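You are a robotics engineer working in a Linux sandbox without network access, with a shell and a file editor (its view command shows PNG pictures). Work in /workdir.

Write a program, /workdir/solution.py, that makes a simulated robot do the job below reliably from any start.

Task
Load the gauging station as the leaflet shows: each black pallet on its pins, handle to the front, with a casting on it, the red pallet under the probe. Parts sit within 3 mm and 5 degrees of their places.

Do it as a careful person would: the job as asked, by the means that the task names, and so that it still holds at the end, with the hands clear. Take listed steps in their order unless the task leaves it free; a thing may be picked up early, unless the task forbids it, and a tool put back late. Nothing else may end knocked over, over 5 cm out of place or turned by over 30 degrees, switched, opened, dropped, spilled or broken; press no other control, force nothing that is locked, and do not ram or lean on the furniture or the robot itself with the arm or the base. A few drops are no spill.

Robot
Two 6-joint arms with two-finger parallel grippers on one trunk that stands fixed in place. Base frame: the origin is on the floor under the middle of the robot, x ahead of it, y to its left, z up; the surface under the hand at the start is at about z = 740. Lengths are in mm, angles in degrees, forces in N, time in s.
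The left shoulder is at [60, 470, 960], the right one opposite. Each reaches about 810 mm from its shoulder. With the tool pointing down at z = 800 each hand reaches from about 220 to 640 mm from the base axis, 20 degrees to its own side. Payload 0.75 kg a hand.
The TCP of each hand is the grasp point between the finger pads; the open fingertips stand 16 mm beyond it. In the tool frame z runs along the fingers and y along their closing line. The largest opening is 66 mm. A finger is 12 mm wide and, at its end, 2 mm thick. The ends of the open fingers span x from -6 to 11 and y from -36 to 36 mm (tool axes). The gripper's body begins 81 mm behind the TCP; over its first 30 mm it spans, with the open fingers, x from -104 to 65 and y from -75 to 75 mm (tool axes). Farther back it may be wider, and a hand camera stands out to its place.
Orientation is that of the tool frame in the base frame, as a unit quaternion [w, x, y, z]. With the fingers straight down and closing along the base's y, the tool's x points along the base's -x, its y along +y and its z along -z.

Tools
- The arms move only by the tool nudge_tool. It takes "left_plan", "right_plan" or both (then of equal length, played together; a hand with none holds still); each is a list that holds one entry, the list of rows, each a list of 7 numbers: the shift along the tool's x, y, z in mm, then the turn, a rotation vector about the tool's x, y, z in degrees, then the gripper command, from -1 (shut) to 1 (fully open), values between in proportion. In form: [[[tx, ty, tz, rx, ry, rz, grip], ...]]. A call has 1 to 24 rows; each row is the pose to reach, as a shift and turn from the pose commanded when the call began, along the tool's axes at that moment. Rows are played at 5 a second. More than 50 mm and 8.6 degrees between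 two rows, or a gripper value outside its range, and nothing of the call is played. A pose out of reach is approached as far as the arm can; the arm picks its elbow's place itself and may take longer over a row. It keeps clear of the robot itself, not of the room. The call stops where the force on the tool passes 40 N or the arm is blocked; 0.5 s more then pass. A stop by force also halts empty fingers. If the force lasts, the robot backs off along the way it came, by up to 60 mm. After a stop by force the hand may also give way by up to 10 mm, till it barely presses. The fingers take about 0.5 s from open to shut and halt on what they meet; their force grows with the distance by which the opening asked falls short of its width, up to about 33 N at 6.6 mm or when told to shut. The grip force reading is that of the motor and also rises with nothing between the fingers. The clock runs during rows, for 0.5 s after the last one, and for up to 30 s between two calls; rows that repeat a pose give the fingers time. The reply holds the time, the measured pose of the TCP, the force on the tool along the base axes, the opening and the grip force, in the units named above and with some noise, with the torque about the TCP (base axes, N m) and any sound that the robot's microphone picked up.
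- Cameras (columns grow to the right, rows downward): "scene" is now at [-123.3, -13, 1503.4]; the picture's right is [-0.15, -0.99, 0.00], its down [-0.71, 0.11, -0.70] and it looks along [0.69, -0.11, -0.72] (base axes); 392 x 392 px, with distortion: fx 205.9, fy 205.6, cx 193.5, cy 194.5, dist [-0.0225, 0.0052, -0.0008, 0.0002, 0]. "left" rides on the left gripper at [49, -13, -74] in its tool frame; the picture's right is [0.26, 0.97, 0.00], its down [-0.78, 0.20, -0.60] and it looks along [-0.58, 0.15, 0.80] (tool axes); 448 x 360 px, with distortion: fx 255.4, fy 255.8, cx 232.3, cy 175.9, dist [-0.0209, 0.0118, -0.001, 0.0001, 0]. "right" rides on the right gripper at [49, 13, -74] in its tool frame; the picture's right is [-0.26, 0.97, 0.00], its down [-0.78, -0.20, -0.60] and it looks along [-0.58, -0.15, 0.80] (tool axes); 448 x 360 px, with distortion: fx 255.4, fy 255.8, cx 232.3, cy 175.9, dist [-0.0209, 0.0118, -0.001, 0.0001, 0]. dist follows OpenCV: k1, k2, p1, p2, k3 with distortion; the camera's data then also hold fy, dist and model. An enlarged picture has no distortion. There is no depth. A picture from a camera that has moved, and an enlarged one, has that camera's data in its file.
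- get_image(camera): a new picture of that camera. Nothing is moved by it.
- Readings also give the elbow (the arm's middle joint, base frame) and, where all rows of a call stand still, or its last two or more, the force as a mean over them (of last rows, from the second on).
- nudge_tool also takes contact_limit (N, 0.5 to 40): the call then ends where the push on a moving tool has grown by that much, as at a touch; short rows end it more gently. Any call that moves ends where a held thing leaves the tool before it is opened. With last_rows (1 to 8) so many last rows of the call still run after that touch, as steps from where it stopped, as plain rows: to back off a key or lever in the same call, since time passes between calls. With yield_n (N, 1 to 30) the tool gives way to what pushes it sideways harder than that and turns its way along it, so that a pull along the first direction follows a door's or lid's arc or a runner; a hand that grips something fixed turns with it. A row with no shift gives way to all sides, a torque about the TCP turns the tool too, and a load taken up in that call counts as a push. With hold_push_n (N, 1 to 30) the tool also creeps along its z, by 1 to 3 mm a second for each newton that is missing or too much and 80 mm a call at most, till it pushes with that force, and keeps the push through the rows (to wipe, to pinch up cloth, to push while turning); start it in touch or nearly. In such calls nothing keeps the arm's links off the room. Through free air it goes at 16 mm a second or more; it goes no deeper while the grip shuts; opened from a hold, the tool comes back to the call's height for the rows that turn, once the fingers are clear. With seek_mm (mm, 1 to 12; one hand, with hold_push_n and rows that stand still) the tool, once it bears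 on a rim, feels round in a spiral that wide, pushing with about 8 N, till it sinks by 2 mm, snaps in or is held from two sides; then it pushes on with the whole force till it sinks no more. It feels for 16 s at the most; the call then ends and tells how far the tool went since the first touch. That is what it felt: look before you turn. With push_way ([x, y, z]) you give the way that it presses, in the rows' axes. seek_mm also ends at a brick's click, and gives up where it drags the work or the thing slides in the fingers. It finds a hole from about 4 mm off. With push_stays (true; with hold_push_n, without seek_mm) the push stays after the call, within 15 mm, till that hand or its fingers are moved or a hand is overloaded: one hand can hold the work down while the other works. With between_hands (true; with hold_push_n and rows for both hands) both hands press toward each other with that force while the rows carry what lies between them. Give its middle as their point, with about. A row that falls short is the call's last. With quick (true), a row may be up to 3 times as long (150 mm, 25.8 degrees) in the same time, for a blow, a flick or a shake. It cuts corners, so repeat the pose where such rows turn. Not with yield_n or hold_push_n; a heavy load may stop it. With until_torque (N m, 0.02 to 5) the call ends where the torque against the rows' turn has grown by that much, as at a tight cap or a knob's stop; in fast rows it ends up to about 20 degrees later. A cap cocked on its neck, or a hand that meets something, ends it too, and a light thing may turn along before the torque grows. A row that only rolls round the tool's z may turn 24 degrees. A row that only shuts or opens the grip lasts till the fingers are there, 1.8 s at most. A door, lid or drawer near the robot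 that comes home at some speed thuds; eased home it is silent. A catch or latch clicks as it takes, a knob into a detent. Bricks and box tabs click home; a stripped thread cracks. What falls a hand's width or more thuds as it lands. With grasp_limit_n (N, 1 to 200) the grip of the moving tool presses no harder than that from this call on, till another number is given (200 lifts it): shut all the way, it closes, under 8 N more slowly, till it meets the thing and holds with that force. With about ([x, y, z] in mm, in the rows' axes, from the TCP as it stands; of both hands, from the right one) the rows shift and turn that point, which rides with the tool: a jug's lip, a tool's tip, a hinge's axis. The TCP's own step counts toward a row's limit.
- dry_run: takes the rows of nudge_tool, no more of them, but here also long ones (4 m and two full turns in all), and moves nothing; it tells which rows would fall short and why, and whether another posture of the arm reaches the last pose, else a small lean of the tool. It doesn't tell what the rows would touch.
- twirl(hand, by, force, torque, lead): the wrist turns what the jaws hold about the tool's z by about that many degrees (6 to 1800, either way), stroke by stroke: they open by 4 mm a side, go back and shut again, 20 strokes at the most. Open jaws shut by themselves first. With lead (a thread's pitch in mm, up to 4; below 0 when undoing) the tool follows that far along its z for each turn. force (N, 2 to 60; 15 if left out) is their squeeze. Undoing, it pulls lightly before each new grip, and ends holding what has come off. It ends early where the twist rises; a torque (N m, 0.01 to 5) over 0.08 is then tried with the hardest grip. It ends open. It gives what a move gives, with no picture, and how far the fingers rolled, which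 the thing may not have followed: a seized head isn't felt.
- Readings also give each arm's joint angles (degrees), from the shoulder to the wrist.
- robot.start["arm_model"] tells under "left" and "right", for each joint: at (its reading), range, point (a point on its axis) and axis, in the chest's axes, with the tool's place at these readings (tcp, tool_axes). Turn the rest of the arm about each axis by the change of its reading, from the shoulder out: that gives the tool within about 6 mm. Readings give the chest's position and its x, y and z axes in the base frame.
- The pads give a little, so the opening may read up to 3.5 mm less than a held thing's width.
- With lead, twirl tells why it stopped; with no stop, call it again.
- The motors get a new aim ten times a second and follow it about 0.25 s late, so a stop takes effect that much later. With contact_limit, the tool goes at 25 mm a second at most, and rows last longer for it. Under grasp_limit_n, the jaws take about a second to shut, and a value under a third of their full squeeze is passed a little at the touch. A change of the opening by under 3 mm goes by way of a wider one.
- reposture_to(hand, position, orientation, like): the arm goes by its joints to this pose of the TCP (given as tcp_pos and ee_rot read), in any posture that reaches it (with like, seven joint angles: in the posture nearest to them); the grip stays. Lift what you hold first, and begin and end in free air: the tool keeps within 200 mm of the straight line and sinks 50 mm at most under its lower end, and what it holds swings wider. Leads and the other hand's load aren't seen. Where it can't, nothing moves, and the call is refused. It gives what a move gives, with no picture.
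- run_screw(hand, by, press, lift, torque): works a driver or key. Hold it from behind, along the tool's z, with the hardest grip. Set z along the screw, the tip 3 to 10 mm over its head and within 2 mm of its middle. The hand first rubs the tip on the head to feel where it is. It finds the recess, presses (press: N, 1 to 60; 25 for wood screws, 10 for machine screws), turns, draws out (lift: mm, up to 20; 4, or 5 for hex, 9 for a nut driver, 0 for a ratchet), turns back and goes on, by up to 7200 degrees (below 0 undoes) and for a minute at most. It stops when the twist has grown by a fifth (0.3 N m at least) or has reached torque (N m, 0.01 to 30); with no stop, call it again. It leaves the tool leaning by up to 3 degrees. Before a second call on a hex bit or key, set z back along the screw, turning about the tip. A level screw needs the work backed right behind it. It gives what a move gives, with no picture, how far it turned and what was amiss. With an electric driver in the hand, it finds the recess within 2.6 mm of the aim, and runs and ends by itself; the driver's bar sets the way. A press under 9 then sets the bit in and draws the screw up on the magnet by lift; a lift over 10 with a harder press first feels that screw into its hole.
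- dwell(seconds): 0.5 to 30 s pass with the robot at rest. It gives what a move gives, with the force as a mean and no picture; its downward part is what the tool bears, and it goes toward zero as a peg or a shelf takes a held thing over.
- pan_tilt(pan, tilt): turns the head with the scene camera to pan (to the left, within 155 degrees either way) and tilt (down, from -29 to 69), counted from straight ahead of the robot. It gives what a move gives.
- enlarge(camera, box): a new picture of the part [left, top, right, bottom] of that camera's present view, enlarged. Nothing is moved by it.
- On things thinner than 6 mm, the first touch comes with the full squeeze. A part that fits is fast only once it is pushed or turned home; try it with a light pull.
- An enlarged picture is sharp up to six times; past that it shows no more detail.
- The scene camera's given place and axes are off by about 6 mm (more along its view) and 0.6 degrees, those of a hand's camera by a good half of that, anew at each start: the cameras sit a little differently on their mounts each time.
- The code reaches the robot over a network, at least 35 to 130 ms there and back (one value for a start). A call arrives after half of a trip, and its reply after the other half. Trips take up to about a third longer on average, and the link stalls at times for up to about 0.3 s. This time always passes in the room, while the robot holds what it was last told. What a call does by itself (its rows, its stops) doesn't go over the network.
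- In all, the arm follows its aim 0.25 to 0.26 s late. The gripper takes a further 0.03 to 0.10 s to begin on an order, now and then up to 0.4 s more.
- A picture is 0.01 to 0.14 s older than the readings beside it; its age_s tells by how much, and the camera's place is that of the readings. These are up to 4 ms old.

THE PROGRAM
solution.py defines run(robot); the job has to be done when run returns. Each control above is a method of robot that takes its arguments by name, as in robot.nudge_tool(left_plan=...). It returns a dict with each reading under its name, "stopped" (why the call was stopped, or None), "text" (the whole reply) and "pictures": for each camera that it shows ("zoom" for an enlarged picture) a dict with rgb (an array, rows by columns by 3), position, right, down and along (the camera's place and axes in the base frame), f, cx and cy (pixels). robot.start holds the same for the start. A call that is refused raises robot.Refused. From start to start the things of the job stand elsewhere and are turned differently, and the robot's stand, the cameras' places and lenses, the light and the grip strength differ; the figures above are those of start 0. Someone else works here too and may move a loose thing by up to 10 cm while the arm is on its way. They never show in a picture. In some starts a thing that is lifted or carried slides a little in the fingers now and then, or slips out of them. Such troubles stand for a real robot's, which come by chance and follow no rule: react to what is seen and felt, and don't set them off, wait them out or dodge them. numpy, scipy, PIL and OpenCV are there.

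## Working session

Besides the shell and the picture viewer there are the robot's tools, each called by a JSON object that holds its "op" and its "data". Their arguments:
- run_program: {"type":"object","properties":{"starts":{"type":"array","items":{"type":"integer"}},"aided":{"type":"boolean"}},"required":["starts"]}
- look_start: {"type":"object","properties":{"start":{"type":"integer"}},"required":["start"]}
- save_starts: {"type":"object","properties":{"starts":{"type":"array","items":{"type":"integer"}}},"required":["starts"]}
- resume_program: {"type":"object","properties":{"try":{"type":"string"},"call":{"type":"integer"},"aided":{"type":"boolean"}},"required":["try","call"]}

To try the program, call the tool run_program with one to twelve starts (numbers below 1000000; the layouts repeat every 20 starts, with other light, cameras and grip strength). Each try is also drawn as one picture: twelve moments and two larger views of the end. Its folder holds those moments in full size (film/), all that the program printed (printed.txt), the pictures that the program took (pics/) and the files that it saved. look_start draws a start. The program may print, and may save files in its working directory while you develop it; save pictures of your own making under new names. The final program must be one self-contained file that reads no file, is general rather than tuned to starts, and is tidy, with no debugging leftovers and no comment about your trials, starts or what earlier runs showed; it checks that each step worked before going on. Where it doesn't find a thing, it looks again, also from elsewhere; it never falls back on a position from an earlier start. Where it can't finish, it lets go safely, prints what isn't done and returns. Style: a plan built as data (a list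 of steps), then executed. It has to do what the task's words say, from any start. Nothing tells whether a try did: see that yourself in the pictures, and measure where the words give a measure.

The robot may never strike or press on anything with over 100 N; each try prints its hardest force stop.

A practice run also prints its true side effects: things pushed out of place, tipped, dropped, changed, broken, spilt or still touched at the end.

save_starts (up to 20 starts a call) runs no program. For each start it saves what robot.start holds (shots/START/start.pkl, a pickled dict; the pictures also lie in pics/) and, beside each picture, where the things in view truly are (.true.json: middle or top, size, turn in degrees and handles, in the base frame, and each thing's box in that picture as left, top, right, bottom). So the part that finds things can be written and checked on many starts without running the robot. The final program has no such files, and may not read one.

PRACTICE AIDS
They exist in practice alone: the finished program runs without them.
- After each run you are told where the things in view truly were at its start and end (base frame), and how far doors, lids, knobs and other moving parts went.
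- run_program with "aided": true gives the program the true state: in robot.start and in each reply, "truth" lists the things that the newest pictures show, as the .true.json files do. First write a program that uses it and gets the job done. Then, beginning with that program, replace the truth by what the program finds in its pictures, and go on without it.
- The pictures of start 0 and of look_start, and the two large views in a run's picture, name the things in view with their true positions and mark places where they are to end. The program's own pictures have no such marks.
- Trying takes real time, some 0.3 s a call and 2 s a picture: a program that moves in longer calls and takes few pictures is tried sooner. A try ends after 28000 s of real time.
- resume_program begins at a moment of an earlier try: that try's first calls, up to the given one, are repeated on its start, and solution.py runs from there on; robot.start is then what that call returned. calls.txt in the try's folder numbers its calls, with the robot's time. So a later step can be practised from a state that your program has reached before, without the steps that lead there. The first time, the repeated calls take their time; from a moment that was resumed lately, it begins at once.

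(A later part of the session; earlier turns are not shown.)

{"op": "run_program", "data": {"starts": [913000,417621,58342,730563,281904,664285,139726,995447,352868,806109,477330,21551]}}

```text
start 913000: the program ran to its end; ended at 870 s after 405 calls; force stops 0; side effects: none; picture: runs/060_start913000/film.png
truly, at the start (base frame, mm): small pallet middle [343.0, 215.0, 757.0], turned 179.0 degrees; small casting middle [399.0, -23.0, 754.0], turned -115.0 degrees; small pallet middle [577.0, 264.0, 757.0], turned 145.0 degrees; small casting middle [379.0, -119.0, 754.0], turned -56.0 degrees; small pallet middle [376.0, -473.0, 757.0], turned 34.0 degrees; small casting middle [383.0, -214.0, 754.0], turned -39.0 degrees; small master pallet middle [560.0, -468.0, 759.0], turned 88.0 degrees; casting tray middle [380.0, -119.0, 747.0], turned -90.0 degrees
truly, at the end (base frame, mm): small pallet middle [536.0, -65.0, 819.0], turned -90.0 degrees; small casting middle [560.0, 34.0, 834.0], turned -150.0 degrees; small pallet middle [536.0, 35.0, 819.0], turned -91.0 degrees; small casting middle [560.0, -65.0, 834.0], turned -31.0 degrees; small pallet middle [536.0, -165.0, 819.0], turned -90.0 degrees; small casting middle [560.0, -165.0, 834.0], turned -31.0 degrees; small master pallet middle [560.0, -334.0, 779.0], turned 0.0 degrees
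The right arm was stopped: stopped in row 10 (right hand): the arm was blocked; the commanded pose is now the measured one
For the black pallet in the middle nest: the black pallet doesn't come free.
The station is loaded.

start 417621: the program ran to its end; ended at 721 s after 333 calls; force stops 0; side effects: none; picture: runs/060_start417621/film.png
truly, at the start (base frame, mm): small pallet middle [253.0, 131.0, 757.0], turned -163.0 degrees; small casting middle [268.0, -90.0, 754.0], turned -71.0 degrees; small pallet middle [423.0, 218.0, 757.0], turned 152.0 degrees; small casting middle [268.0, -185.0, 754.0], turned -54.0 degrees; small pallet middle [246.0, -444.0, 757.0], turned 1.0 degrees; small casting middle [276.0, -280.0, 754.0], turned -37.0 degrees; small master pallet middle [442.0, -527.0, 759.0], turned 63.0 degrees; casting tray middle [268.0, -185.0, 747.0], turned -88.0 degrees; leaflet middle [681.0, 61.0, 873.0], turned -81.0 degrees
truly, at the end (base frame, mm): small pallet middle [436.0, -65.0, 819.0], turned -90.0 degrees; small casting middle [460.0, 36.0, 834.0], turned -30.0 degrees; small pallet middle [436.0, 35.0, 819.0], turned -90.0 degrees; small casting middle [460.0, -65.0, 834.0], turned -90.0 degrees; small pallet middle [436.0, -165.0, 819.0], turned -90.0 degrees; small casting middle [460.0, -165.0, 834.0], turned -32.0 degrees; small master pallet middle [460.0, -334.0, 779.0], turned 0.0 degrees
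The right arm was stopped: stopped in row 15 (right hand): the held thing left the tool; the commanded pose is now the measured one
For the black pallet in the right nest: the black pallet has slipped out of the fingers.
The station is loaded.

start 58342: the program ran to its end; ended at 744 s after 345 calls; force stops 0; side effects: none; picture: runs/060_start58342/film.png
truly, at the start (base frame, mm): small pallet middle [321.0, 175.0, 757.0], turned 177.0 degrees; small casting middle [325.0, -50.0, 754.0], turned -148.0 degrees; small pallet middle [510.0, 210.0, 757.0], turned 176.0 degrees; small casting middle [329.0, -160.0, 754.0], turned -52.0 degrees; small pallet middle [360.0, -468.0, 757.0], turned 29.0 degrees; small casting middle [340.0, -254.0, 754.0], turned -35.0 degrees; small master pallet middle [607.0, -471.0, 759.0], turned 80.0 degrees; casting tray middle [329.0, -160.0, 747.0], turned -86.0 degrees
truly, at the end (base frame, mm): small pallet middle [486.0, -65.0, 819.0], turned -90.0 degrees; small casting middle [510.0, 35.0, 834.0], turned -150.0 degrees; small pallet middle [486.0, 35.0, 819.0], turned -90.0 degrees; small casting middle [511.0, -65.0, 834.0], turned -30.0 degrees; small pallet middle [486.0, -165.0, 819.0], turned -90.0 degrees; small casting middle [510.0, -165.0, 834.0], turned -30.0 degrees; small master pallet middle [510.0, -334.0, 779.0], turned 0.0 degrees
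For the black pallet in the right nest: the right hand doesn't see the black pallet.
The station is loaded.

start 730563: the program ran to its end; ended at 677 s after 303 calls; force stops 0; side effects: none; picture: runs/060_start730563/film.png
truly, at the start (base frame, mm): small pallet middle [250.0, 403.0, 757.0], turned -175.0 degrees; small casting middle [294.0, 145.0, 754.0], turned -81.0 degrees; small pallet middle [412.0, 429.0, 757.0], turned 179.0 degrees; small casting middle [277.0, 52.0, 754.0], turned -64.0 degrees; small pallet middle [255.0, -198.0, 757.0], turned 10.0 degrees; small casting middle [256.0, -52.0, 754.0], turned -89.0 degrees; small master pallet middle [410.0, -321.0, 759.0], turned -67.0 degrees; casting tray middle [277.0, 52.0, 747.0], turned -98.0 degrees; leaflet middle [703.0, 219.0, 873.0], turned -92.0 degrees
truly, at the end (base frame, mm): small pallet middle [436.0, 135.0, 819.0], turned -90.0 degrees; small casting middle [459.0, 235.0, 834.0], turned -90.0 degrees; small pallet middle [436.0, 235.0, 819.0], turned -90.0 degrees; small casting middle [459.0, 135.0, 834.0], turned -90.0 degrees; small pallet middle [436.0, 35.0, 819.0], turned -90.0 degrees; small casting middle [460.0, 35.0, 834.0], turned -150.0 degrees; small master pallet middle [460.0, -134.0, 779.0], turned 1.0 degrees
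The station is loaded.

start 281904: the program ran to its end; ended at 640 s after 302 calls; force stops 0; side effects: none; picture: runs/060_start281904/film.png
truly, at the start (base frame, mm): small pallet middle [273.0, 176.0, 757.0], turned 177.0 degrees; small casting middle [255.0, -106.0, 754.0], turned -66.0 degrees; small pallet middle [402.0, 198.0, 757.0], turned 175.0 degrees; small casting middle [263.0, -201.0, 754.0], turned -49.0 degrees; small pallet middle [321.0, -493.0, 757.0], turned -6.0 degrees; small casting middle [279.0, -295.0, 754.0], turned -32.0 degrees; small master pallet middle [521.0, -512.0, 759.0], turned -127.0 degrees; casting tray middle [263.0, -201.0, 747.0], turned -83.0 degrees
truly, at the end (base frame, mm): small pallet middle [436.0, -65.0, 819.0], turned -90.0 degrees; small casting middle [460.0, 34.0, 834.0], turned -151.0 degrees; small pallet middle [436.0, 35.0, 819.0], turned -90.0 degrees; small casting middle [460.0, -66.0, 834.0], turned -91.0 degrees; small pallet middle [436.0, -165.0, 819.0], turned -90.0 degrees; small casting middle [460.0, -165.0, 834.0], turned -30.0 degrees; small master pallet middle [460.0, -334.0, 779.0], turned 0.0 degrees
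The station is loaded.

start 664285: the program ran to its end; ended at 757 s after 332 calls; force stops 0; side effects: none; picture: runs/060_start664285/film.png
truly, at the start (base frame, mm): small pallet middle [283.0, 367.0, 757.0], turned -178.0 degrees; small casting middle [284.0, 151.0, 754.0], turned -77.0 degrees; small pallet middle [493.0, 353.0, 757.0], turned 175.0 degrees; small casting middle [289.0, 52.0, 754.0], turned 7.0 degrees; small pallet middle [320.0, -332.0, 757.0], turned 19.0 degrees; small casting middle [262.0, -55.0, 754.0], turned -117.0 degrees; small master pallet middle [497.0, -340.0, 759.0], turned -92.0 degrees; casting tray middle [273.0, 57.0, 747.0], turned -94.0 degrees; leaflet middle [696.0, 154.0, 873.0], turned -84.0 degrees
truly, at the end (base frame, mm): small pallet middle [436.0, 185.0, 819.0], turned -90.0 degrees; small casting middle [459.0, 186.0, 834.0], turned -90.0 degrees; small pallet middle [436.0, 85.0, 819.0], turned -90.0 degrees; small casting middle [460.0, 85.0, 834.0], turned 30.0 degrees; small pallet middle [436.0, -15.0, 819.0], turned -90.0 degrees; small casting middle [460.0, -15.0, 834.0], turned 150.0 degrees; small master pallet middle [460.0, -184.0, 779.0], turned 1.0 degrees
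The left arm was stopped: stopped in row 12 (left hand): the held thing left the tool; the commanded pose is now the measured one
For the black pallet in the left nest: the black pallet has slipped out of the fingers.
The station is loaded.

start 139726: the program ran to its end; ended at 716 s after 340 calls; force stops 0; side effects: none; picture: runs/060_start139726/film.png
truly, at the start (base frame, mm): small pallet middle [353.0, 290.0, 757.0], turned -167.0 degrees; small casting middle [404.0, 54.0, 754.0], turned -77.0 degrees; small pallet middle [518.0, 412.0, 757.0], turned 163.0 degrees; small casting middle [394.0, -41.0, 754.0], turned -60.0 degrees; small pallet middle [363.0, -331.0, 757.0], turned 19.0 degrees; small casting middle [391.0, -136.0, 754.0], turned -43.0 degrees; small master pallet middle [528.0, -348.0, 759.0], turned -11.0 degrees; casting tray middle [394.0, -41.0, 747.0], turned -94.0 degrees
truly, at the end (base frame, mm): small pallet middle [536.0, 85.0, 819.0], turned -90.0 degrees; small casting middle [560.0, 185.0, 834.0], turned -91.0 degrees; small pallet middle [536.0, 185.0, 819.0], turned -90.0 degrees; small casting middle [560.0, 84.0, 834.0], turned -30.0 degrees; small pallet middle [536.0, -15.0, 819.0], turned -90.0 degrees; small casting middle [560.0, -16.0, 834.0], turned 30.0 degrees; small master pallet middle [560.0, -184.0, 779.0], turned 0.0 degrees
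For the black pallet in the right nest: the right hand doesn't see the black pallet.
The station is loaded.

start 995447: the program ran to its end; ended at 715 s after 334 calls; force stops 0; side effects: none; picture: runs/060_start995447/film.png
truly, at the start (base frame, mm): small pallet middle [249.0, 173.0, 757.0], turned -171.0 degrees; small casting middle [275.0, -26.0, 754.0], turned -68.0 degrees; small pallet middle [439.0, 296.0, 757.0], turned 159.0 degrees; small casting middle [279.0, -121.0, 754.0], turned -51.0 degrees; small pallet middle [281.0, -370.0, 757.0], turned -2.0 degrees; small casting middle [292.0, -215.0, 754.0], turned -34.0 degrees; small master pallet middle [450.0, -431.0, 759.0], turned -113.0 degrees; casting tray middle [279.0, -121.0, 747.0], turned -85.0 degrees
truly, at the end (base frame, mm): small pallet middle [436.0, -15.0, 819.0], turned -90.0 degrees; small casting middle [460.0, 85.0, 834.0], turned -31.0 degrees; small pallet middle [436.0, 85.0, 819.0], turned -90.0 degrees; small casting middle [460.0, -15.0, 834.0], turned -30.0 degrees; small pallet middle [436.0, -115.0, 819.0], turned -90.0 degrees; small casting middle [460.0, -115.0, 834.0], turned -31.0 degrees; small master pallet middle [460.0, -284.0, 779.0], turned 0.0 degrees
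The station is loaded.

start 352868: the program ran to its end; ended at 829 s after 361 calls; force stops 0; side effects: none; picture: runs/060_start352868/film.png
truly, at the start (base frame, mm): small pallet middle [367.0, 331.0, 757.0], turned -175.0 degrees; small casting middle [364.0, -33.0, 754.0], turned -62.0 degrees; small pallet middle [596.0, 321.0, 757.0], turned -3.0 degrees; small casting middle [378.0, -127.0, 754.0], turned -45.0 degrees; small pallet middle [368.0, -405.0, 757.0], turned -13.0 degrees; small casting middle [400.0, -220.0, 754.0], turned -28.0 degrees; small master pallet middle [507.0, -445.0, 759.0], turned 18.0 degrees; casting tray middle [378.0, -127.0, 747.0], turned -79.0 degrees
truly, at the end (base frame, mm): small pallet middle [536.0, 35.0, 819.0], turned -90.0 degrees; small casting middle [560.0, 135.0, 834.0], turned -31.0 degrees; small pallet middle [536.0, 135.0, 819.0], turned -90.0 degrees; small casting middle [560.0, 35.0, 834.0], turned -30.0 degrees; small pallet middle [536.0, -65.0, 819.0], turned -90.0 degrees; small casting middle [560.0, -65.0, 834.0], turned -30.0 degrees; small master pallet middle [560.0, -234.0, 779.0], turned 0.0 degrees
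For the black pallet in the left nest: the left hand doesn't see the black pallet.
For the casting in the middle nest: the right hand can't reach the seat that way.
The station is loaded.

start 806109: the program ran to its end; ended at 665 s after 303 calls; force stops 0; side effects: none; picture: runs/060_start806109/film.png
truly, at the start (base frame, mm): small pallet middle [259.0, 307.0, 757.0], turned 178.0 degrees; small casting middle [274.0, 12.0, 754.0], turned -69.0 degrees; small pallet middle [473.0, 335.0, 757.0], turned 180.0 degrees; small casting middle [294.0, -73.0, 754.0], turned -9.0 degrees; small pallet middle [294.0, -344.0, 757.0], turned 29.0 degrees; small casting middle [286.0, -177.0, 754.0], turned -35.0 degrees; small master pallet middle [521.0, -386.0, 759.0], turned -96.0 degrees; casting tray middle [276.0, -83.0, 747.0], turned -86.0 degrees
truly, at the end (base frame, mm): small pallet middle [436.0, 35.0, 819.0], turned -90.0 degrees; small casting middle [460.0, 135.0, 834.0], turned -90.0 degrees; small pallet middle [436.0, 135.0, 819.0], turned -90.0 degrees; small casting middle [460.0, 34.0, 834.0], turned 30.0 degrees; small pallet middle [436.0, -65.0, 819.0], turned -90.0 degrees; small casting middle [460.0, -65.0, 834.0], turned 30.0 degrees; small master pallet middle [460.0, -234.0, 779.0], turned 0.0 degrees
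The station is loaded.

start 477330: the program ran to its end; ended at 829 s after 379 calls; force stops 0; side effects: none; picture: runs/060_start477330/film.png
truly, at the start (base frame, mm): small pallet middle [417.0, 384.0, 757.0], turned 178.0 degrees; small casting middle [457.0, 227.0, 754.0], turned -87.0 degrees; small pallet middle [609.0, 417.0, 757.0], turned 160.0 degrees; small casting middle [430.0, 135.0, 754.0], turned -70.0 degrees; small pallet middle [425.0, -260.0, 757.0], turned -4.0 degrees; small casting middle [411.0, 42.0, 754.0], turned -53.0 degrees; small master pallet middle [591.0, -332.0, 759.0], turned 85.0 degrees; casting tray middle [430.0, 135.0, 747.0], turned -104.0 degrees
truly, at the end (base frame, mm): small pallet middle [586.0, 84.0, 819.0], turned -90.0 degrees; small casting middle [610.0, 184.0, 834.0], turned -90.0 degrees; small pallet middle [586.0, 185.0, 819.0], turned -90.0 degrees; small casting middle [610.0, 85.0, 834.0], turned -90.0 degrees; small pallet middle [586.0, -15.0, 819.0], turned -90.0 degrees; small casting middle [610.0, -16.0, 834.0], turned -90.0 degrees; small master pallet middle [610.0, -184.0, 779.0], turned 0.0 degrees
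The station is loaded.

start 21551: the program ran to its end; ended at 741 s after 366 calls; force stops 0; side effects: none; picture: runs/060_start21551/film.png
truly, at the start (base frame, mm): small pallet middle [252.0, 345.0, 757.0], turned 173.0 degrees; small casting middle [272.0, 145.0, 754.0], turned -69.0 degrees; small pallet middle [444.0, 413.0, 757.0], turned 86.0 degrees; small casting middle [292.0, 47.0, 754.0], turned 27.0 degrees; small pallet middle [299.0, -212.0, 757.0], turned 28.0 degrees; small casting middle [283.0, -45.0, 754.0], turned -35.0 degrees; small master pallet middle [471.0, -317.0, 759.0], turned 152.0 degrees; casting tray middle [273.0, 50.0, 747.0], turned -86.0 degrees
truly, at the end (base frame, mm): small pallet middle [436.0, 135.0, 819.0], turned -90.0 degrees; small casting middle [460.0, 235.0, 834.0], turned -90.0 degrees; small pallet middle [436.0, 235.0, 819.0], turned -90.0 degrees; small casting middle [460.0, 136.0, 834.0], turned 30.0 degrees; small pallet middle [436.0, 35.0, 819.0], turned -90.0 degrees; small casting middle [461.0, 35.0, 834.0], turned -90.0 degrees; small master pallet middle [460.0, -134.0, 779.0], turned 0.0 degrees
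For the black pallet in the right nest: the fingers don't close rightly on the black pallet.
The station is loaded.
```

{"op": "run_program", "data": {"starts": [548772,890993,63214,325435,701656,184877,939098,472319,615540,257763,833987,99214]}}

```text
start 548772: the program ran to its end; ended at 738 s after 313 calls; force stops 0; side effects: none; picture: runs/061_start548772/film.png
truly, at the start (base frame, mm): small pallet middle [278.0, 259.0, 757.0], turned -173.0 degrees; small casting middle [308.0, -25.0, 754.0], turned -71.0 degrees; small pallet middle [440.0, 308.0, 757.0], turned -17.0 degrees; small casting middle [281.0, -132.0, 754.0], turned -64.0 degrees; small pallet middle [247.0, -407.0, 757.0], turned 0.0 degrees; small casting middle [271.0, -226.0, 754.0], turned -47.0 degrees; small master pallet middle [452.0, -388.0, 759.0], turned 50.0 degrees; casting tray middle [281.0, -132.0, 747.0], turned -98.0 degrees
truly, at the end (base frame, mm): small pallet middle [436.0, 35.0, 819.0], turned -90.0 degrees; small casting middle [459.0, 135.0, 834.0], turned -30.0 degrees; small pallet middle [436.0, 135.0, 819.0], turned -90.0 degrees; small casting middle [461.0, 35.0, 834.0], turned 30.0 degrees; small pallet middle [436.0, -65.0, 819.0], turned -90.0 degrees; small casting middle [460.0, -65.0, 834.0], turned 90.0 degrees; small master pallet middle [460.0, -234.0, 779.0], turned 0.0 degrees
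The station is loaded.

start 890993: the program ran to its end; ended at 854 s after 371 calls; force stops 0; side effects: none; picture: runs/061_start890993/film.png
truly, at the start (base frame, mm): small pallet middle [264.0, 312.0, 757.0], turned -161.0 degrees; small casting middle [272.0, 76.0, 754.0], turned -69.0 degrees; small pallet middle [409.0, 340.0, 757.0], turned 13.0 degrees; small casting middle [275.0, -19.0, 754.0], turned -52.0 degrees; small pallet middle [279.0, -334.0, 757.0], turned 10.0 degrees; small casting middle [287.0, -113.0, 754.0], turned -35.0 degrees; small master pallet middle [448.0, -413.0, 759.0], turned -106.0 degrees; casting tray middle [275.0, -19.0, 747.0], turned -86.0 degrees
truly, at the end (base frame, mm): small pallet middle [436.0, 35.0, 819.0], turned -90.0 degrees; small casting middle [460.0, 135.0, 834.0], turned -90.0 degrees; small pallet middle [436.0, 135.0, 819.0], turned -90.0 degrees; small casting middle [460.0, 34.0, 834.0], turned -91.0 degrees; small pallet middle [436.0, -65.0, 819.0], turned -90.0 degrees; small casting middle [460.0, -65.0, 834.0], turned -31.0 degrees; small master pallet middle [460.0, -234.0, 779.0], turned 0.0 degrees
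The right arm was stopped: stopped in row 11 (right hand): the held thing left the tool; the commanded pose is now the measured one
For the black pallet in the right nest: the black pallet has slipped out of the fingers.
The left arm was stopped: stopped in row 12 (left hand): the held thing left the tool; the commanded pose is now the measured one
For the black pallet in the left nest: the black pallet has slipped out of the fingers.
The station is loaded.

start 63214: the program ran to its end; ended at 782 s after 343 calls; force stops 0; side effects: none; picture: runs/061_start63214/film.png
truly, at the start (base frame, mm): small pallet middle [371.0, 272.0, 757.0], turned -174.0 degrees; small casting middle [395.0, -30.0, 754.0], turned -74.0 degrees; small pallet middle [562.0, 264.0, 757.0], turned 160.0 degrees; small casting middle [389.0, -125.0, 754.0], turned -57.0 degrees; small pallet middle [368.0, -417.0, 757.0], turned 4.0 degrees; small casting middle [394.0, -229.0, 754.0], turned 56.0 degrees; small master pallet middle [540.0, -451.0, 759.0], turned -122.0 degrees; casting tray middle [389.0, -125.0, 747.0], turned -91.0 degrees
truly, at the end (base frame, mm): small pallet middle [536.0, 85.0, 819.0], turned -90.0 degrees; small casting middle [560.0, 85.0, 834.0], turned -89.0 degrees; small pallet middle [536.0, -15.0, 819.0], turned -90.0 degrees; small casting middle [561.0, -15.0, 834.0], turned 29.0 degrees; small pallet middle [536.0, -115.0, 819.0], turned -90.0 degrees; small casting middle [560.0, -115.0, 834.0], turned 90.0 degrees; small master pallet middle [560.0, -284.0, 779.0], turned 0.0 degrees
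For the black pallet in the right nest: the right hand doesn't see the black pallet.
The station is loaded.

start 325435: the program ran to its end; ended at 797 s after 350 calls; force stops 0; side effects: none; picture: runs/061_start325435/film.png
truly, at the start (base frame, mm): small pallet middle [368.0, 434.0, 757.0], turned -176.0 degrees; small casting middle [365.0, 220.0, 754.0], turned -75.0 degrees; small pallet middle [510.0, 415.0, 757.0], turned 154.0 degrees; small casting middle [358.0, 125.0, 754.0], turned -58.0 degrees; small pallet middle [373.0, -244.0, 757.0], turned -10.0 degrees; small casting middle [358.0, 30.0, 754.0], turned -41.0 degrees; small master pallet middle [570.0, -311.0, 759.0], turned 149.0 degrees; casting tray middle [358.0, 125.0, 747.0], turned -92.0 degrees
truly, at the end (base frame, mm): small pallet middle [536.0, 235.0, 819.0], turned -90.0 degrees; small casting middle [560.0, 235.0, 834.0], turned -90.0 degrees; small pallet middle [536.0, 35.0, 819.0], turned -90.0 degrees; small casting middle [559.0, 135.0, 834.0], turned -90.0 degrees; small pallet middle [536.0, 135.0, 819.0], turned -90.0 degrees; small casting middle [560.0, 35.0, 834.0], turned -30.0 degrees; small master pallet middle [560.0, -134.0, 779.0], turned 0.0 degrees
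The station is loaded.

start 701656: the program ran to its end; ended at 969 s after 408 calls; force stops 0; side effects: none; picture: runs/061_start701656/film.png
truly, at the start (base frame, mm): small pallet middle [246.0, 151.0, 757.0], turned -176.0 degrees; small casting middle [291.0, -27.0, 754.0], turned -79.0 degrees; small pallet middle [468.0, 291.0, 757.0], turned 17.0 degrees; small casting middle [277.0, -121.0, 754.0], turned -62.0 degrees; small pallet middle [346.0, -456.0, 757.0], turned -14.0 degrees; small casting middle [271.0, -216.0, 754.0], turned -45.0 degrees; small master pallet middle [542.0, -477.0, 759.0], turned 166.0 degrees; casting tray middle [277.0, -121.0, 747.0], turned -96.0 degrees
truly, at the end (base frame, mm): small pallet middle [436.0, -15.0, 819.0], turned -90.0 degrees; small casting middle [460.0, 85.0, 834.0], turned -30.0 degrees; small pallet middle [436.0, 85.0, 819.0], turned -90.0 degrees; small casting middle [460.0, -15.0, 834.0], turned -90.0 degrees; small pallet middle [436.0, -115.0, 819.0], turned -90.0 degrees; small casting middle [460.0, -115.0, 834.0], turned -30.0 degrees; small master pallet middle [460.0, -284.0, 779.0], turned 1.0 degrees
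The left arm was stopped: stopped in row 11 (left hand): the held thing left the tool; the commanded pose is now the measured one
For the black pallet in the middle nest: the black pallet has slipped out of the fingers.
For the casting in the middle nest: the casting doesn't sit right.
For the casting in the left nest: the left hand doesn't see the casting.
The station is loaded.

start 184877: the program ran to its end; ended at 930 s after 376 calls; force stops 0; side effects: none; picture: runs/061_start184877/film.png
truly, at the start (base frame, mm): small pallet middle [395.0, 351.0, 757.0], turned -174.0 degrees; small casting middle [395.0, 18.0, 754.0], turned -74.0 degrees; small pallet middle [600.0, 382.0, 757.0], turned 179.0 degrees; small casting middle [408.0, -75.0, 754.0], turned 152.0 degrees; small pallet middle [414.0, -337.0, 757.0], turned 13.0 degrees; small casting middle [393.0, -172.0, 754.0], turned -40.0 degrees; small master pallet middle [579.0, -338.0, 759.0], turned -74.0 degrees; casting tray middle [390.0, -77.0, 747.0], turned -91.0 degrees
truly, at the end (base frame, mm): small pallet middle [586.0, 85.0, 819.0], turned -90.0 degrees; small casting middle [610.0, 84.0, 834.0], turned -29.0 degrees; small pallet middle [586.0, 185.0, 819.0], turned -90.0 degrees; small casting middle [610.0, 184.0, 834.0], turned -150.0 degrees; small pallet middle [586.0, -15.0, 819.0], turned -90.0 degrees; small casting middle [610.0, -15.0, 834.0], turned 29.0 degrees; small master pallet middle [610.0, -184.0, 779.0], turned 0.0 degrees
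For the black pallet in the middle nest: the left hand doesn't see the black pallet.
The station is loaded.

start 939098: the program ran to its end; ended at 806 s after 354 calls; force stops 0; side effects: none; picture: runs/061_start939098/film.png
truly, at the start (base frame, mm): small pallet middle [304.0, 273.0, 757.0], turned -177.0 degrees; small casting middle [355.0, 17.0, 754.0], turned -78.0 degrees; small pallet middle [520.0, 259.0, 757.0], turned 174.0 degrees; small casting middle [343.0, -77.0, 754.0], turned -61.0 degrees; small pallet middle [308.0, -385.0, 757.0], turned -2.0 degrees; small casting middle [328.0, -158.0, 754.0], turned 78.0 degrees; small master pallet middle [428.0, -442.0, 759.0], turned -174.0 degrees; casting tray middle [343.0, -77.0, 747.0], turned -95.0 degrees
truly, at the end (base frame, mm): small pallet middle [486.0, 85.0, 819.0], turned -90.0 degrees; small casting middle [510.0, 86.0, 834.0], turned -90.0 degrees; small pallet middle [486.0, -15.0, 819.0], turned -90.0 degrees; small casting middle [510.0, -15.0, 834.0], turned 30.0 degrees; small pallet middle [486.0, -115.0, 819.0], turned -90.0 degrees; small casting middle [510.0, -116.0, 834.0], turned 90.0 degrees; small master pallet middle [510.0, -284.0, 779.0], turned 0.0 degrees
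For the red pallet under the probe: the right hand doesn't get round the red pallet.
The station is loaded.

start 472319: the program ran to its end; ended at 737 s after 339 calls; force stops 0; side effects: none; picture: runs/061_start472319/film.png
truly, at the start (base frame, mm): small pallet middle [368.0, 232.0, 757.0], turned -169.0 degrees; small casting middle [359.0, -11.0, 754.0], turned -76.0 degrees; small pallet middle [582.0, 332.0, 757.0], turned 152.0 degrees; small casting middle [349.0, -106.0, 754.0], turned -59.0 degrees; small pallet middle [411.0, -383.0, 757.0], turned 16.0 degrees; small casting middle [347.0, -201.0, 754.0], turned -42.0 degrees; small master pallet middle [593.0, -390.0, 759.0], turned -71.0 degrees; casting tray middle [349.0, -106.0, 747.0], turned -93.0 degrees
truly, at the end (base frame, mm): small pallet middle [536.0, 35.0, 819.0], turned -90.0 degrees; small casting middle [560.0, 135.0, 834.0], turned -30.0 degrees; small pallet middle [536.0, 135.0, 819.0], turned -90.0 degrees; small casting middle [560.0, 35.0, 834.0], turned -30.0 degrees; small pallet middle [536.0, -65.0, 819.0], turned -90.0 degrees; small casting middle [560.0, -66.0, 834.0], turned -30.0 degrees; small master pallet middle [560.0, -234.0, 779.0], turned 0.0 degrees
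The left arm was stopped: stopped in row 12 (left hand): the held thing left the tool; the commanded pose is now the measured one
For the casting in the middle nest: the casting has slipped out of the fingers.
The station is loaded.

start 615540: the program ran to its end; ended at 877 s after 386 calls; force stops 0; side effects: none; picture: runs/061_start615540/film.png
truly, at the start (base frame, mm): small pallet middle [343.0, 215.0, 757.0], turned 179.0 degrees; small casting middle [399.0, -23.0, 754.0], turned -115.0 degrees; small pallet middle [577.0, 264.0, 757.0], turned 145.0 degrees; small casting middle [379.0, -119.0, 754.0], turned -56.0 degrees; small pallet middle [376.0, -473.0, 757.0], turned 34.0 degrees; small casting middle [383.0, -214.0, 754.0], turned -39.0 degrees; small master pallet middle [560.0, -468.0, 759.0], turned 88.0 degrees; casting tray middle [380.0, -119.0, 747.0], turned -90.0 degrees
truly, at the end (base frame, mm): small pallet middle [536.0, -65.0, 819.0], turned -89.0 degrees; small casting middle [561.0, 35.0, 834.0], turned -150.0 degrees; small pallet middle [536.0, 35.0, 819.0], turned -90.0 degrees; small casting middle [560.0, -65.0, 834.0], turned -33.0 degrees; small pallet middle [536.0, -165.0, 819.0], turned -90.0 degrees; small casting middle [561.0, -165.0, 834.0], turned -29.0 degrees; small master pallet middle [560.0, -334.0, 779.0], turned 0.0 degrees
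The station is loaded.

start 257763: the program ran to its end; ended at 773 s after 325 calls; force stops 0; side effects: none; picture: runs/061_start257763/film.png
truly, at the start (base frame, mm): small pallet middle [250.0, 403.0, 757.0], turned -175.0 degrees; small casting middle [294.0, 145.0, 754.0], turned -81.0 degrees; small pallet middle [412.0, 429.0, 757.0], turned 179.0 degrees; small casting middle [277.0, 52.0, 754.0], turned -64.0 degrees; small pallet middle [255.0, -198.0, 757.0], turned 10.0 degrees; small casting middle [256.0, -52.0, 754.0], turned -89.0 degrees; small master pallet middle [410.0, -321.0, 759.0], turned -67.0 degrees; casting tray middle [277.0, 52.0, 747.0], turned -98.0 degrees
truly, at the end (base frame, mm): small pallet middle [436.0, 135.0, 819.0], turned -90.0 degrees; small casting middle [460.0, 235.0, 834.0], turned -90.0 degrees; small pallet middle [436.0, 235.0, 819.0], turned -90.0 degrees; small casting middle [459.0, 135.0, 834.0], turned -90.0 degrees; small pallet middle [436.0, 35.0, 819.0], turned -90.0 degrees; small casting middle [460.0, 35.0, 834.0], turned -29.0 degrees; small master pallet middle [460.0, -134.0, 779.0], turned 1.0 degrees
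The station is loaded.

start 833987: the program ran to its end; ended at 803 s after 350 calls; force stops 0; side effects: none; picture: runs/061_start833987/film.png
truly, at the start (base frame, mm): small pallet middle [249.0, 173.0, 757.0], turned -171.0 degrees; small casting middle [275.0, -26.0, 754.0], turned -68.0 degrees; small pallet middle [439.0, 296.0, 757.0], turned 159.0 degrees; small casting middle [279.0, -121.0, 754.0], turned -51.0 degrees; small pallet middle [281.0, -370.0, 757.0], turned -2.0 degrees; small casting middle [292.0, -215.0, 754.0], turned -34.0 degrees; small master pallet middle [450.0, -431.0, 759.0], turned -113.0 degrees; casting tray middle [279.0, -121.0, 747.0], turned -85.0 degrees
truly, at the end (base frame, mm): small pallet middle [436.0, -15.0, 819.0], turned -90.0 degrees; small casting middle [461.0, 85.0, 834.0], turned -31.0 degrees; small pallet middle [436.0, 85.0, 819.0], turned -90.0 degrees; small casting middle [460.0, -15.0, 834.0], turned -30.0 degrees; small pallet middle [436.0, -115.0, 819.0], turned -90.0 degrees; small casting middle [460.0, -115.0, 834.0], turned -30.0 degrees; small master pallet middle [460.0, -284.0, 779.0], turned 0.0 degrees
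The right arm was stopped: stopped in row 13 (right hand): the held thing left the tool; the commanded pose is now the measured one
For the red pallet under the probe: the red pallet has slipped out of the fingers.
The station is loaded.

start 99214: the program ran to its end; ended at 904 s after 409 calls; force stops 0; side effects: none; picture: runs/061_start99214/film.png
truly, at the start (base frame, mm): small pallet middle [371.0, 272.0, 757.0], turned -174.0 degrees; small casting middle [395.0, -30.0, 754.0], turned -74.0 degrees; small pallet middle [562.0, 264.0, 757.0], turned 160.0 degrees; small casting middle [389.0, -125.0, 754.0], turned -57.0 degrees; small pallet middle [368.0, -417.0, 757.0], turned 4.0 degrees; small casting middle [394.0, -229.0, 754.0], turned 56.0 degrees; small master pallet middle [540.0, -451.0, 759.0], turned -122.0 degrees; casting tray middle [389.0, -125.0, 747.0], turned -91.0 degrees
truly, at the end (base frame, mm): small pallet middle [536.0, 85.0, 819.0], turned -90.0 degrees; small casting middle [560.0, 85.0, 834.0], turned -90.0 degrees; small pallet middle [536.0, -16.0, 819.0], turned -90.0 degrees; small casting middle [560.0, -16.0, 834.0], turned 29.0 degrees; small pallet middle [536.0, -115.0, 819.0], turned -90.0 degrees; small casting middle [560.0, -115.0, 834.0], turned 90.0 degrees; small master pallet middle [560.0, -285.0, 779.0], turned 0.0 degrees
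For the red pallet under the probe: the red pallet doesn't go in.
The station is loaded.
```

View /workdir/runs/061_start472319/film.png

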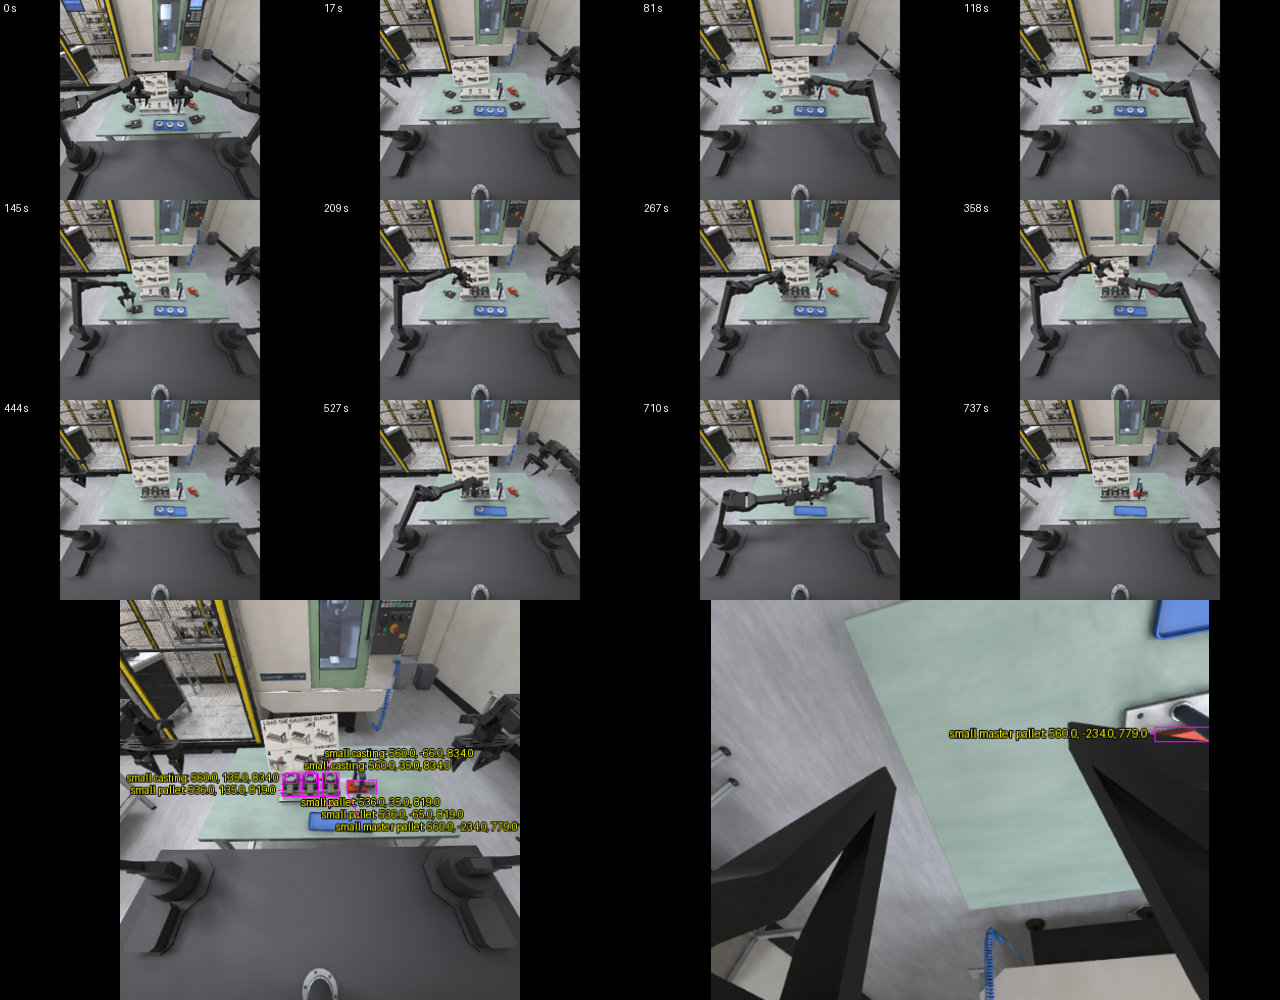

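View /workdir/runs/061_start833987/film.png

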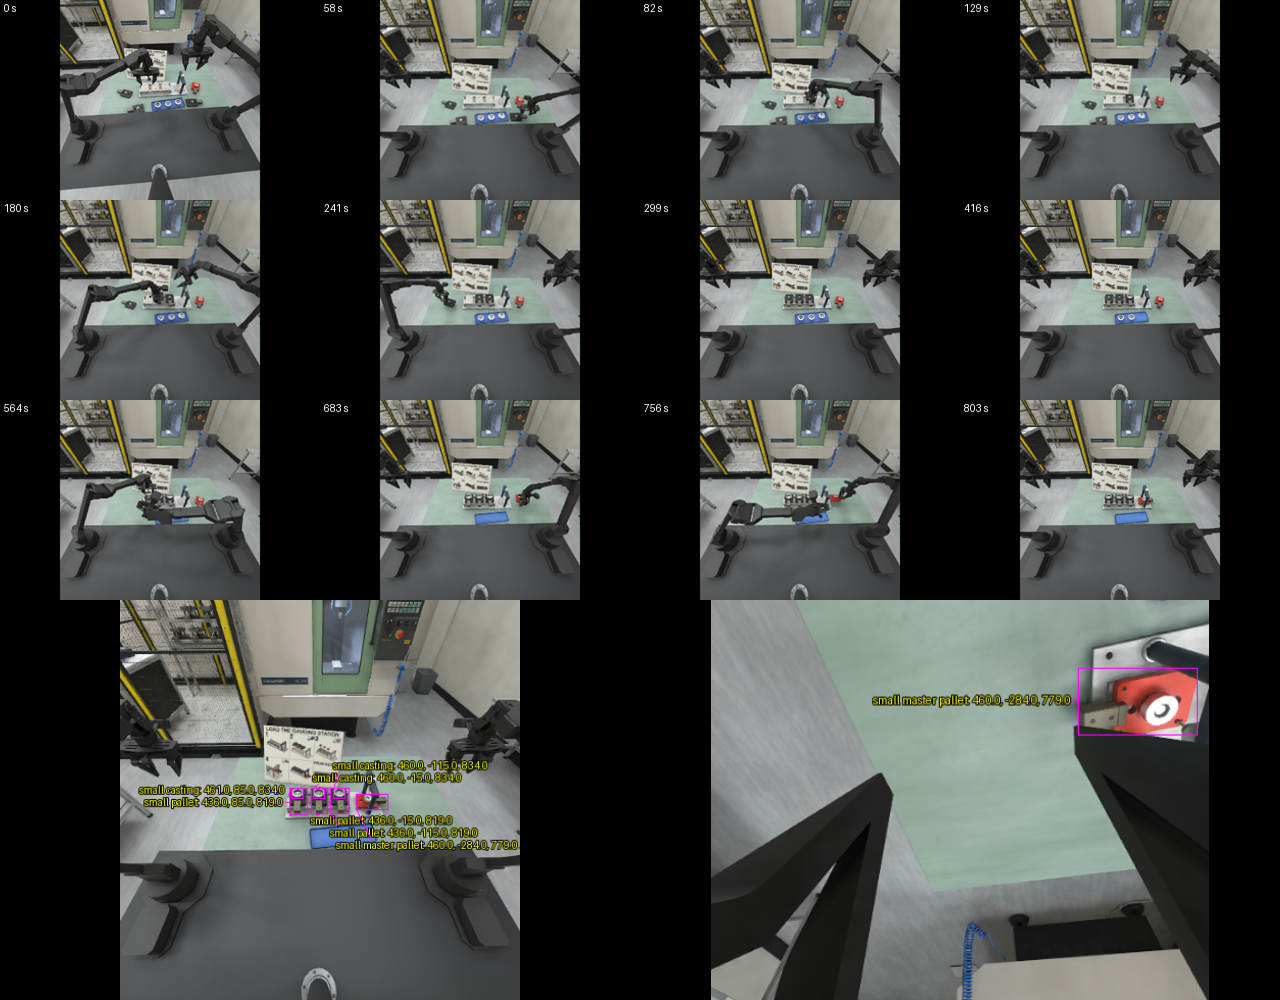

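```bash
cd /workdir && md5sum solution.py && cat runs/06[01]_*/printed.txt | sed 's/For the [^:]*: //' | grep -v "^The station\|held thing" | sort | uniq -c | sort -rn; echo; grep -l "slipped" runs/06[01]_*/printed.txt | wc -l; grep -c "The station is loaded" runs/06[01]_*/printed.txt | grep -c ":1"
```

```text
1ee70dad57c195ab335bc72a2607a4d2  solution.py
      5 the black pallet has slipped out of the fingers.
      3 the right hand doesn't see the black pallet.
      2 the left hand doesn't see the black pallet.
      1 the right hand doesn't get round the red pallet.
      1 the right hand can't reach the seat that way.
      1 the red pallet has slipped out of the fingers.
      1 the red pallet doesn't go in.
      1 the left hand doesn't see the casting.
      1 the fingers don't close rightly on the black pallet.
      1 the casting has slipped out of the fingers.
      1 the casting doesn't sit right.
      1 the black pallet doesn't come free.
      1 The right arm was stopped: stopped in row 10 (right hand): the arm was blocked; the commanded pose is now the measured one

6
24
```

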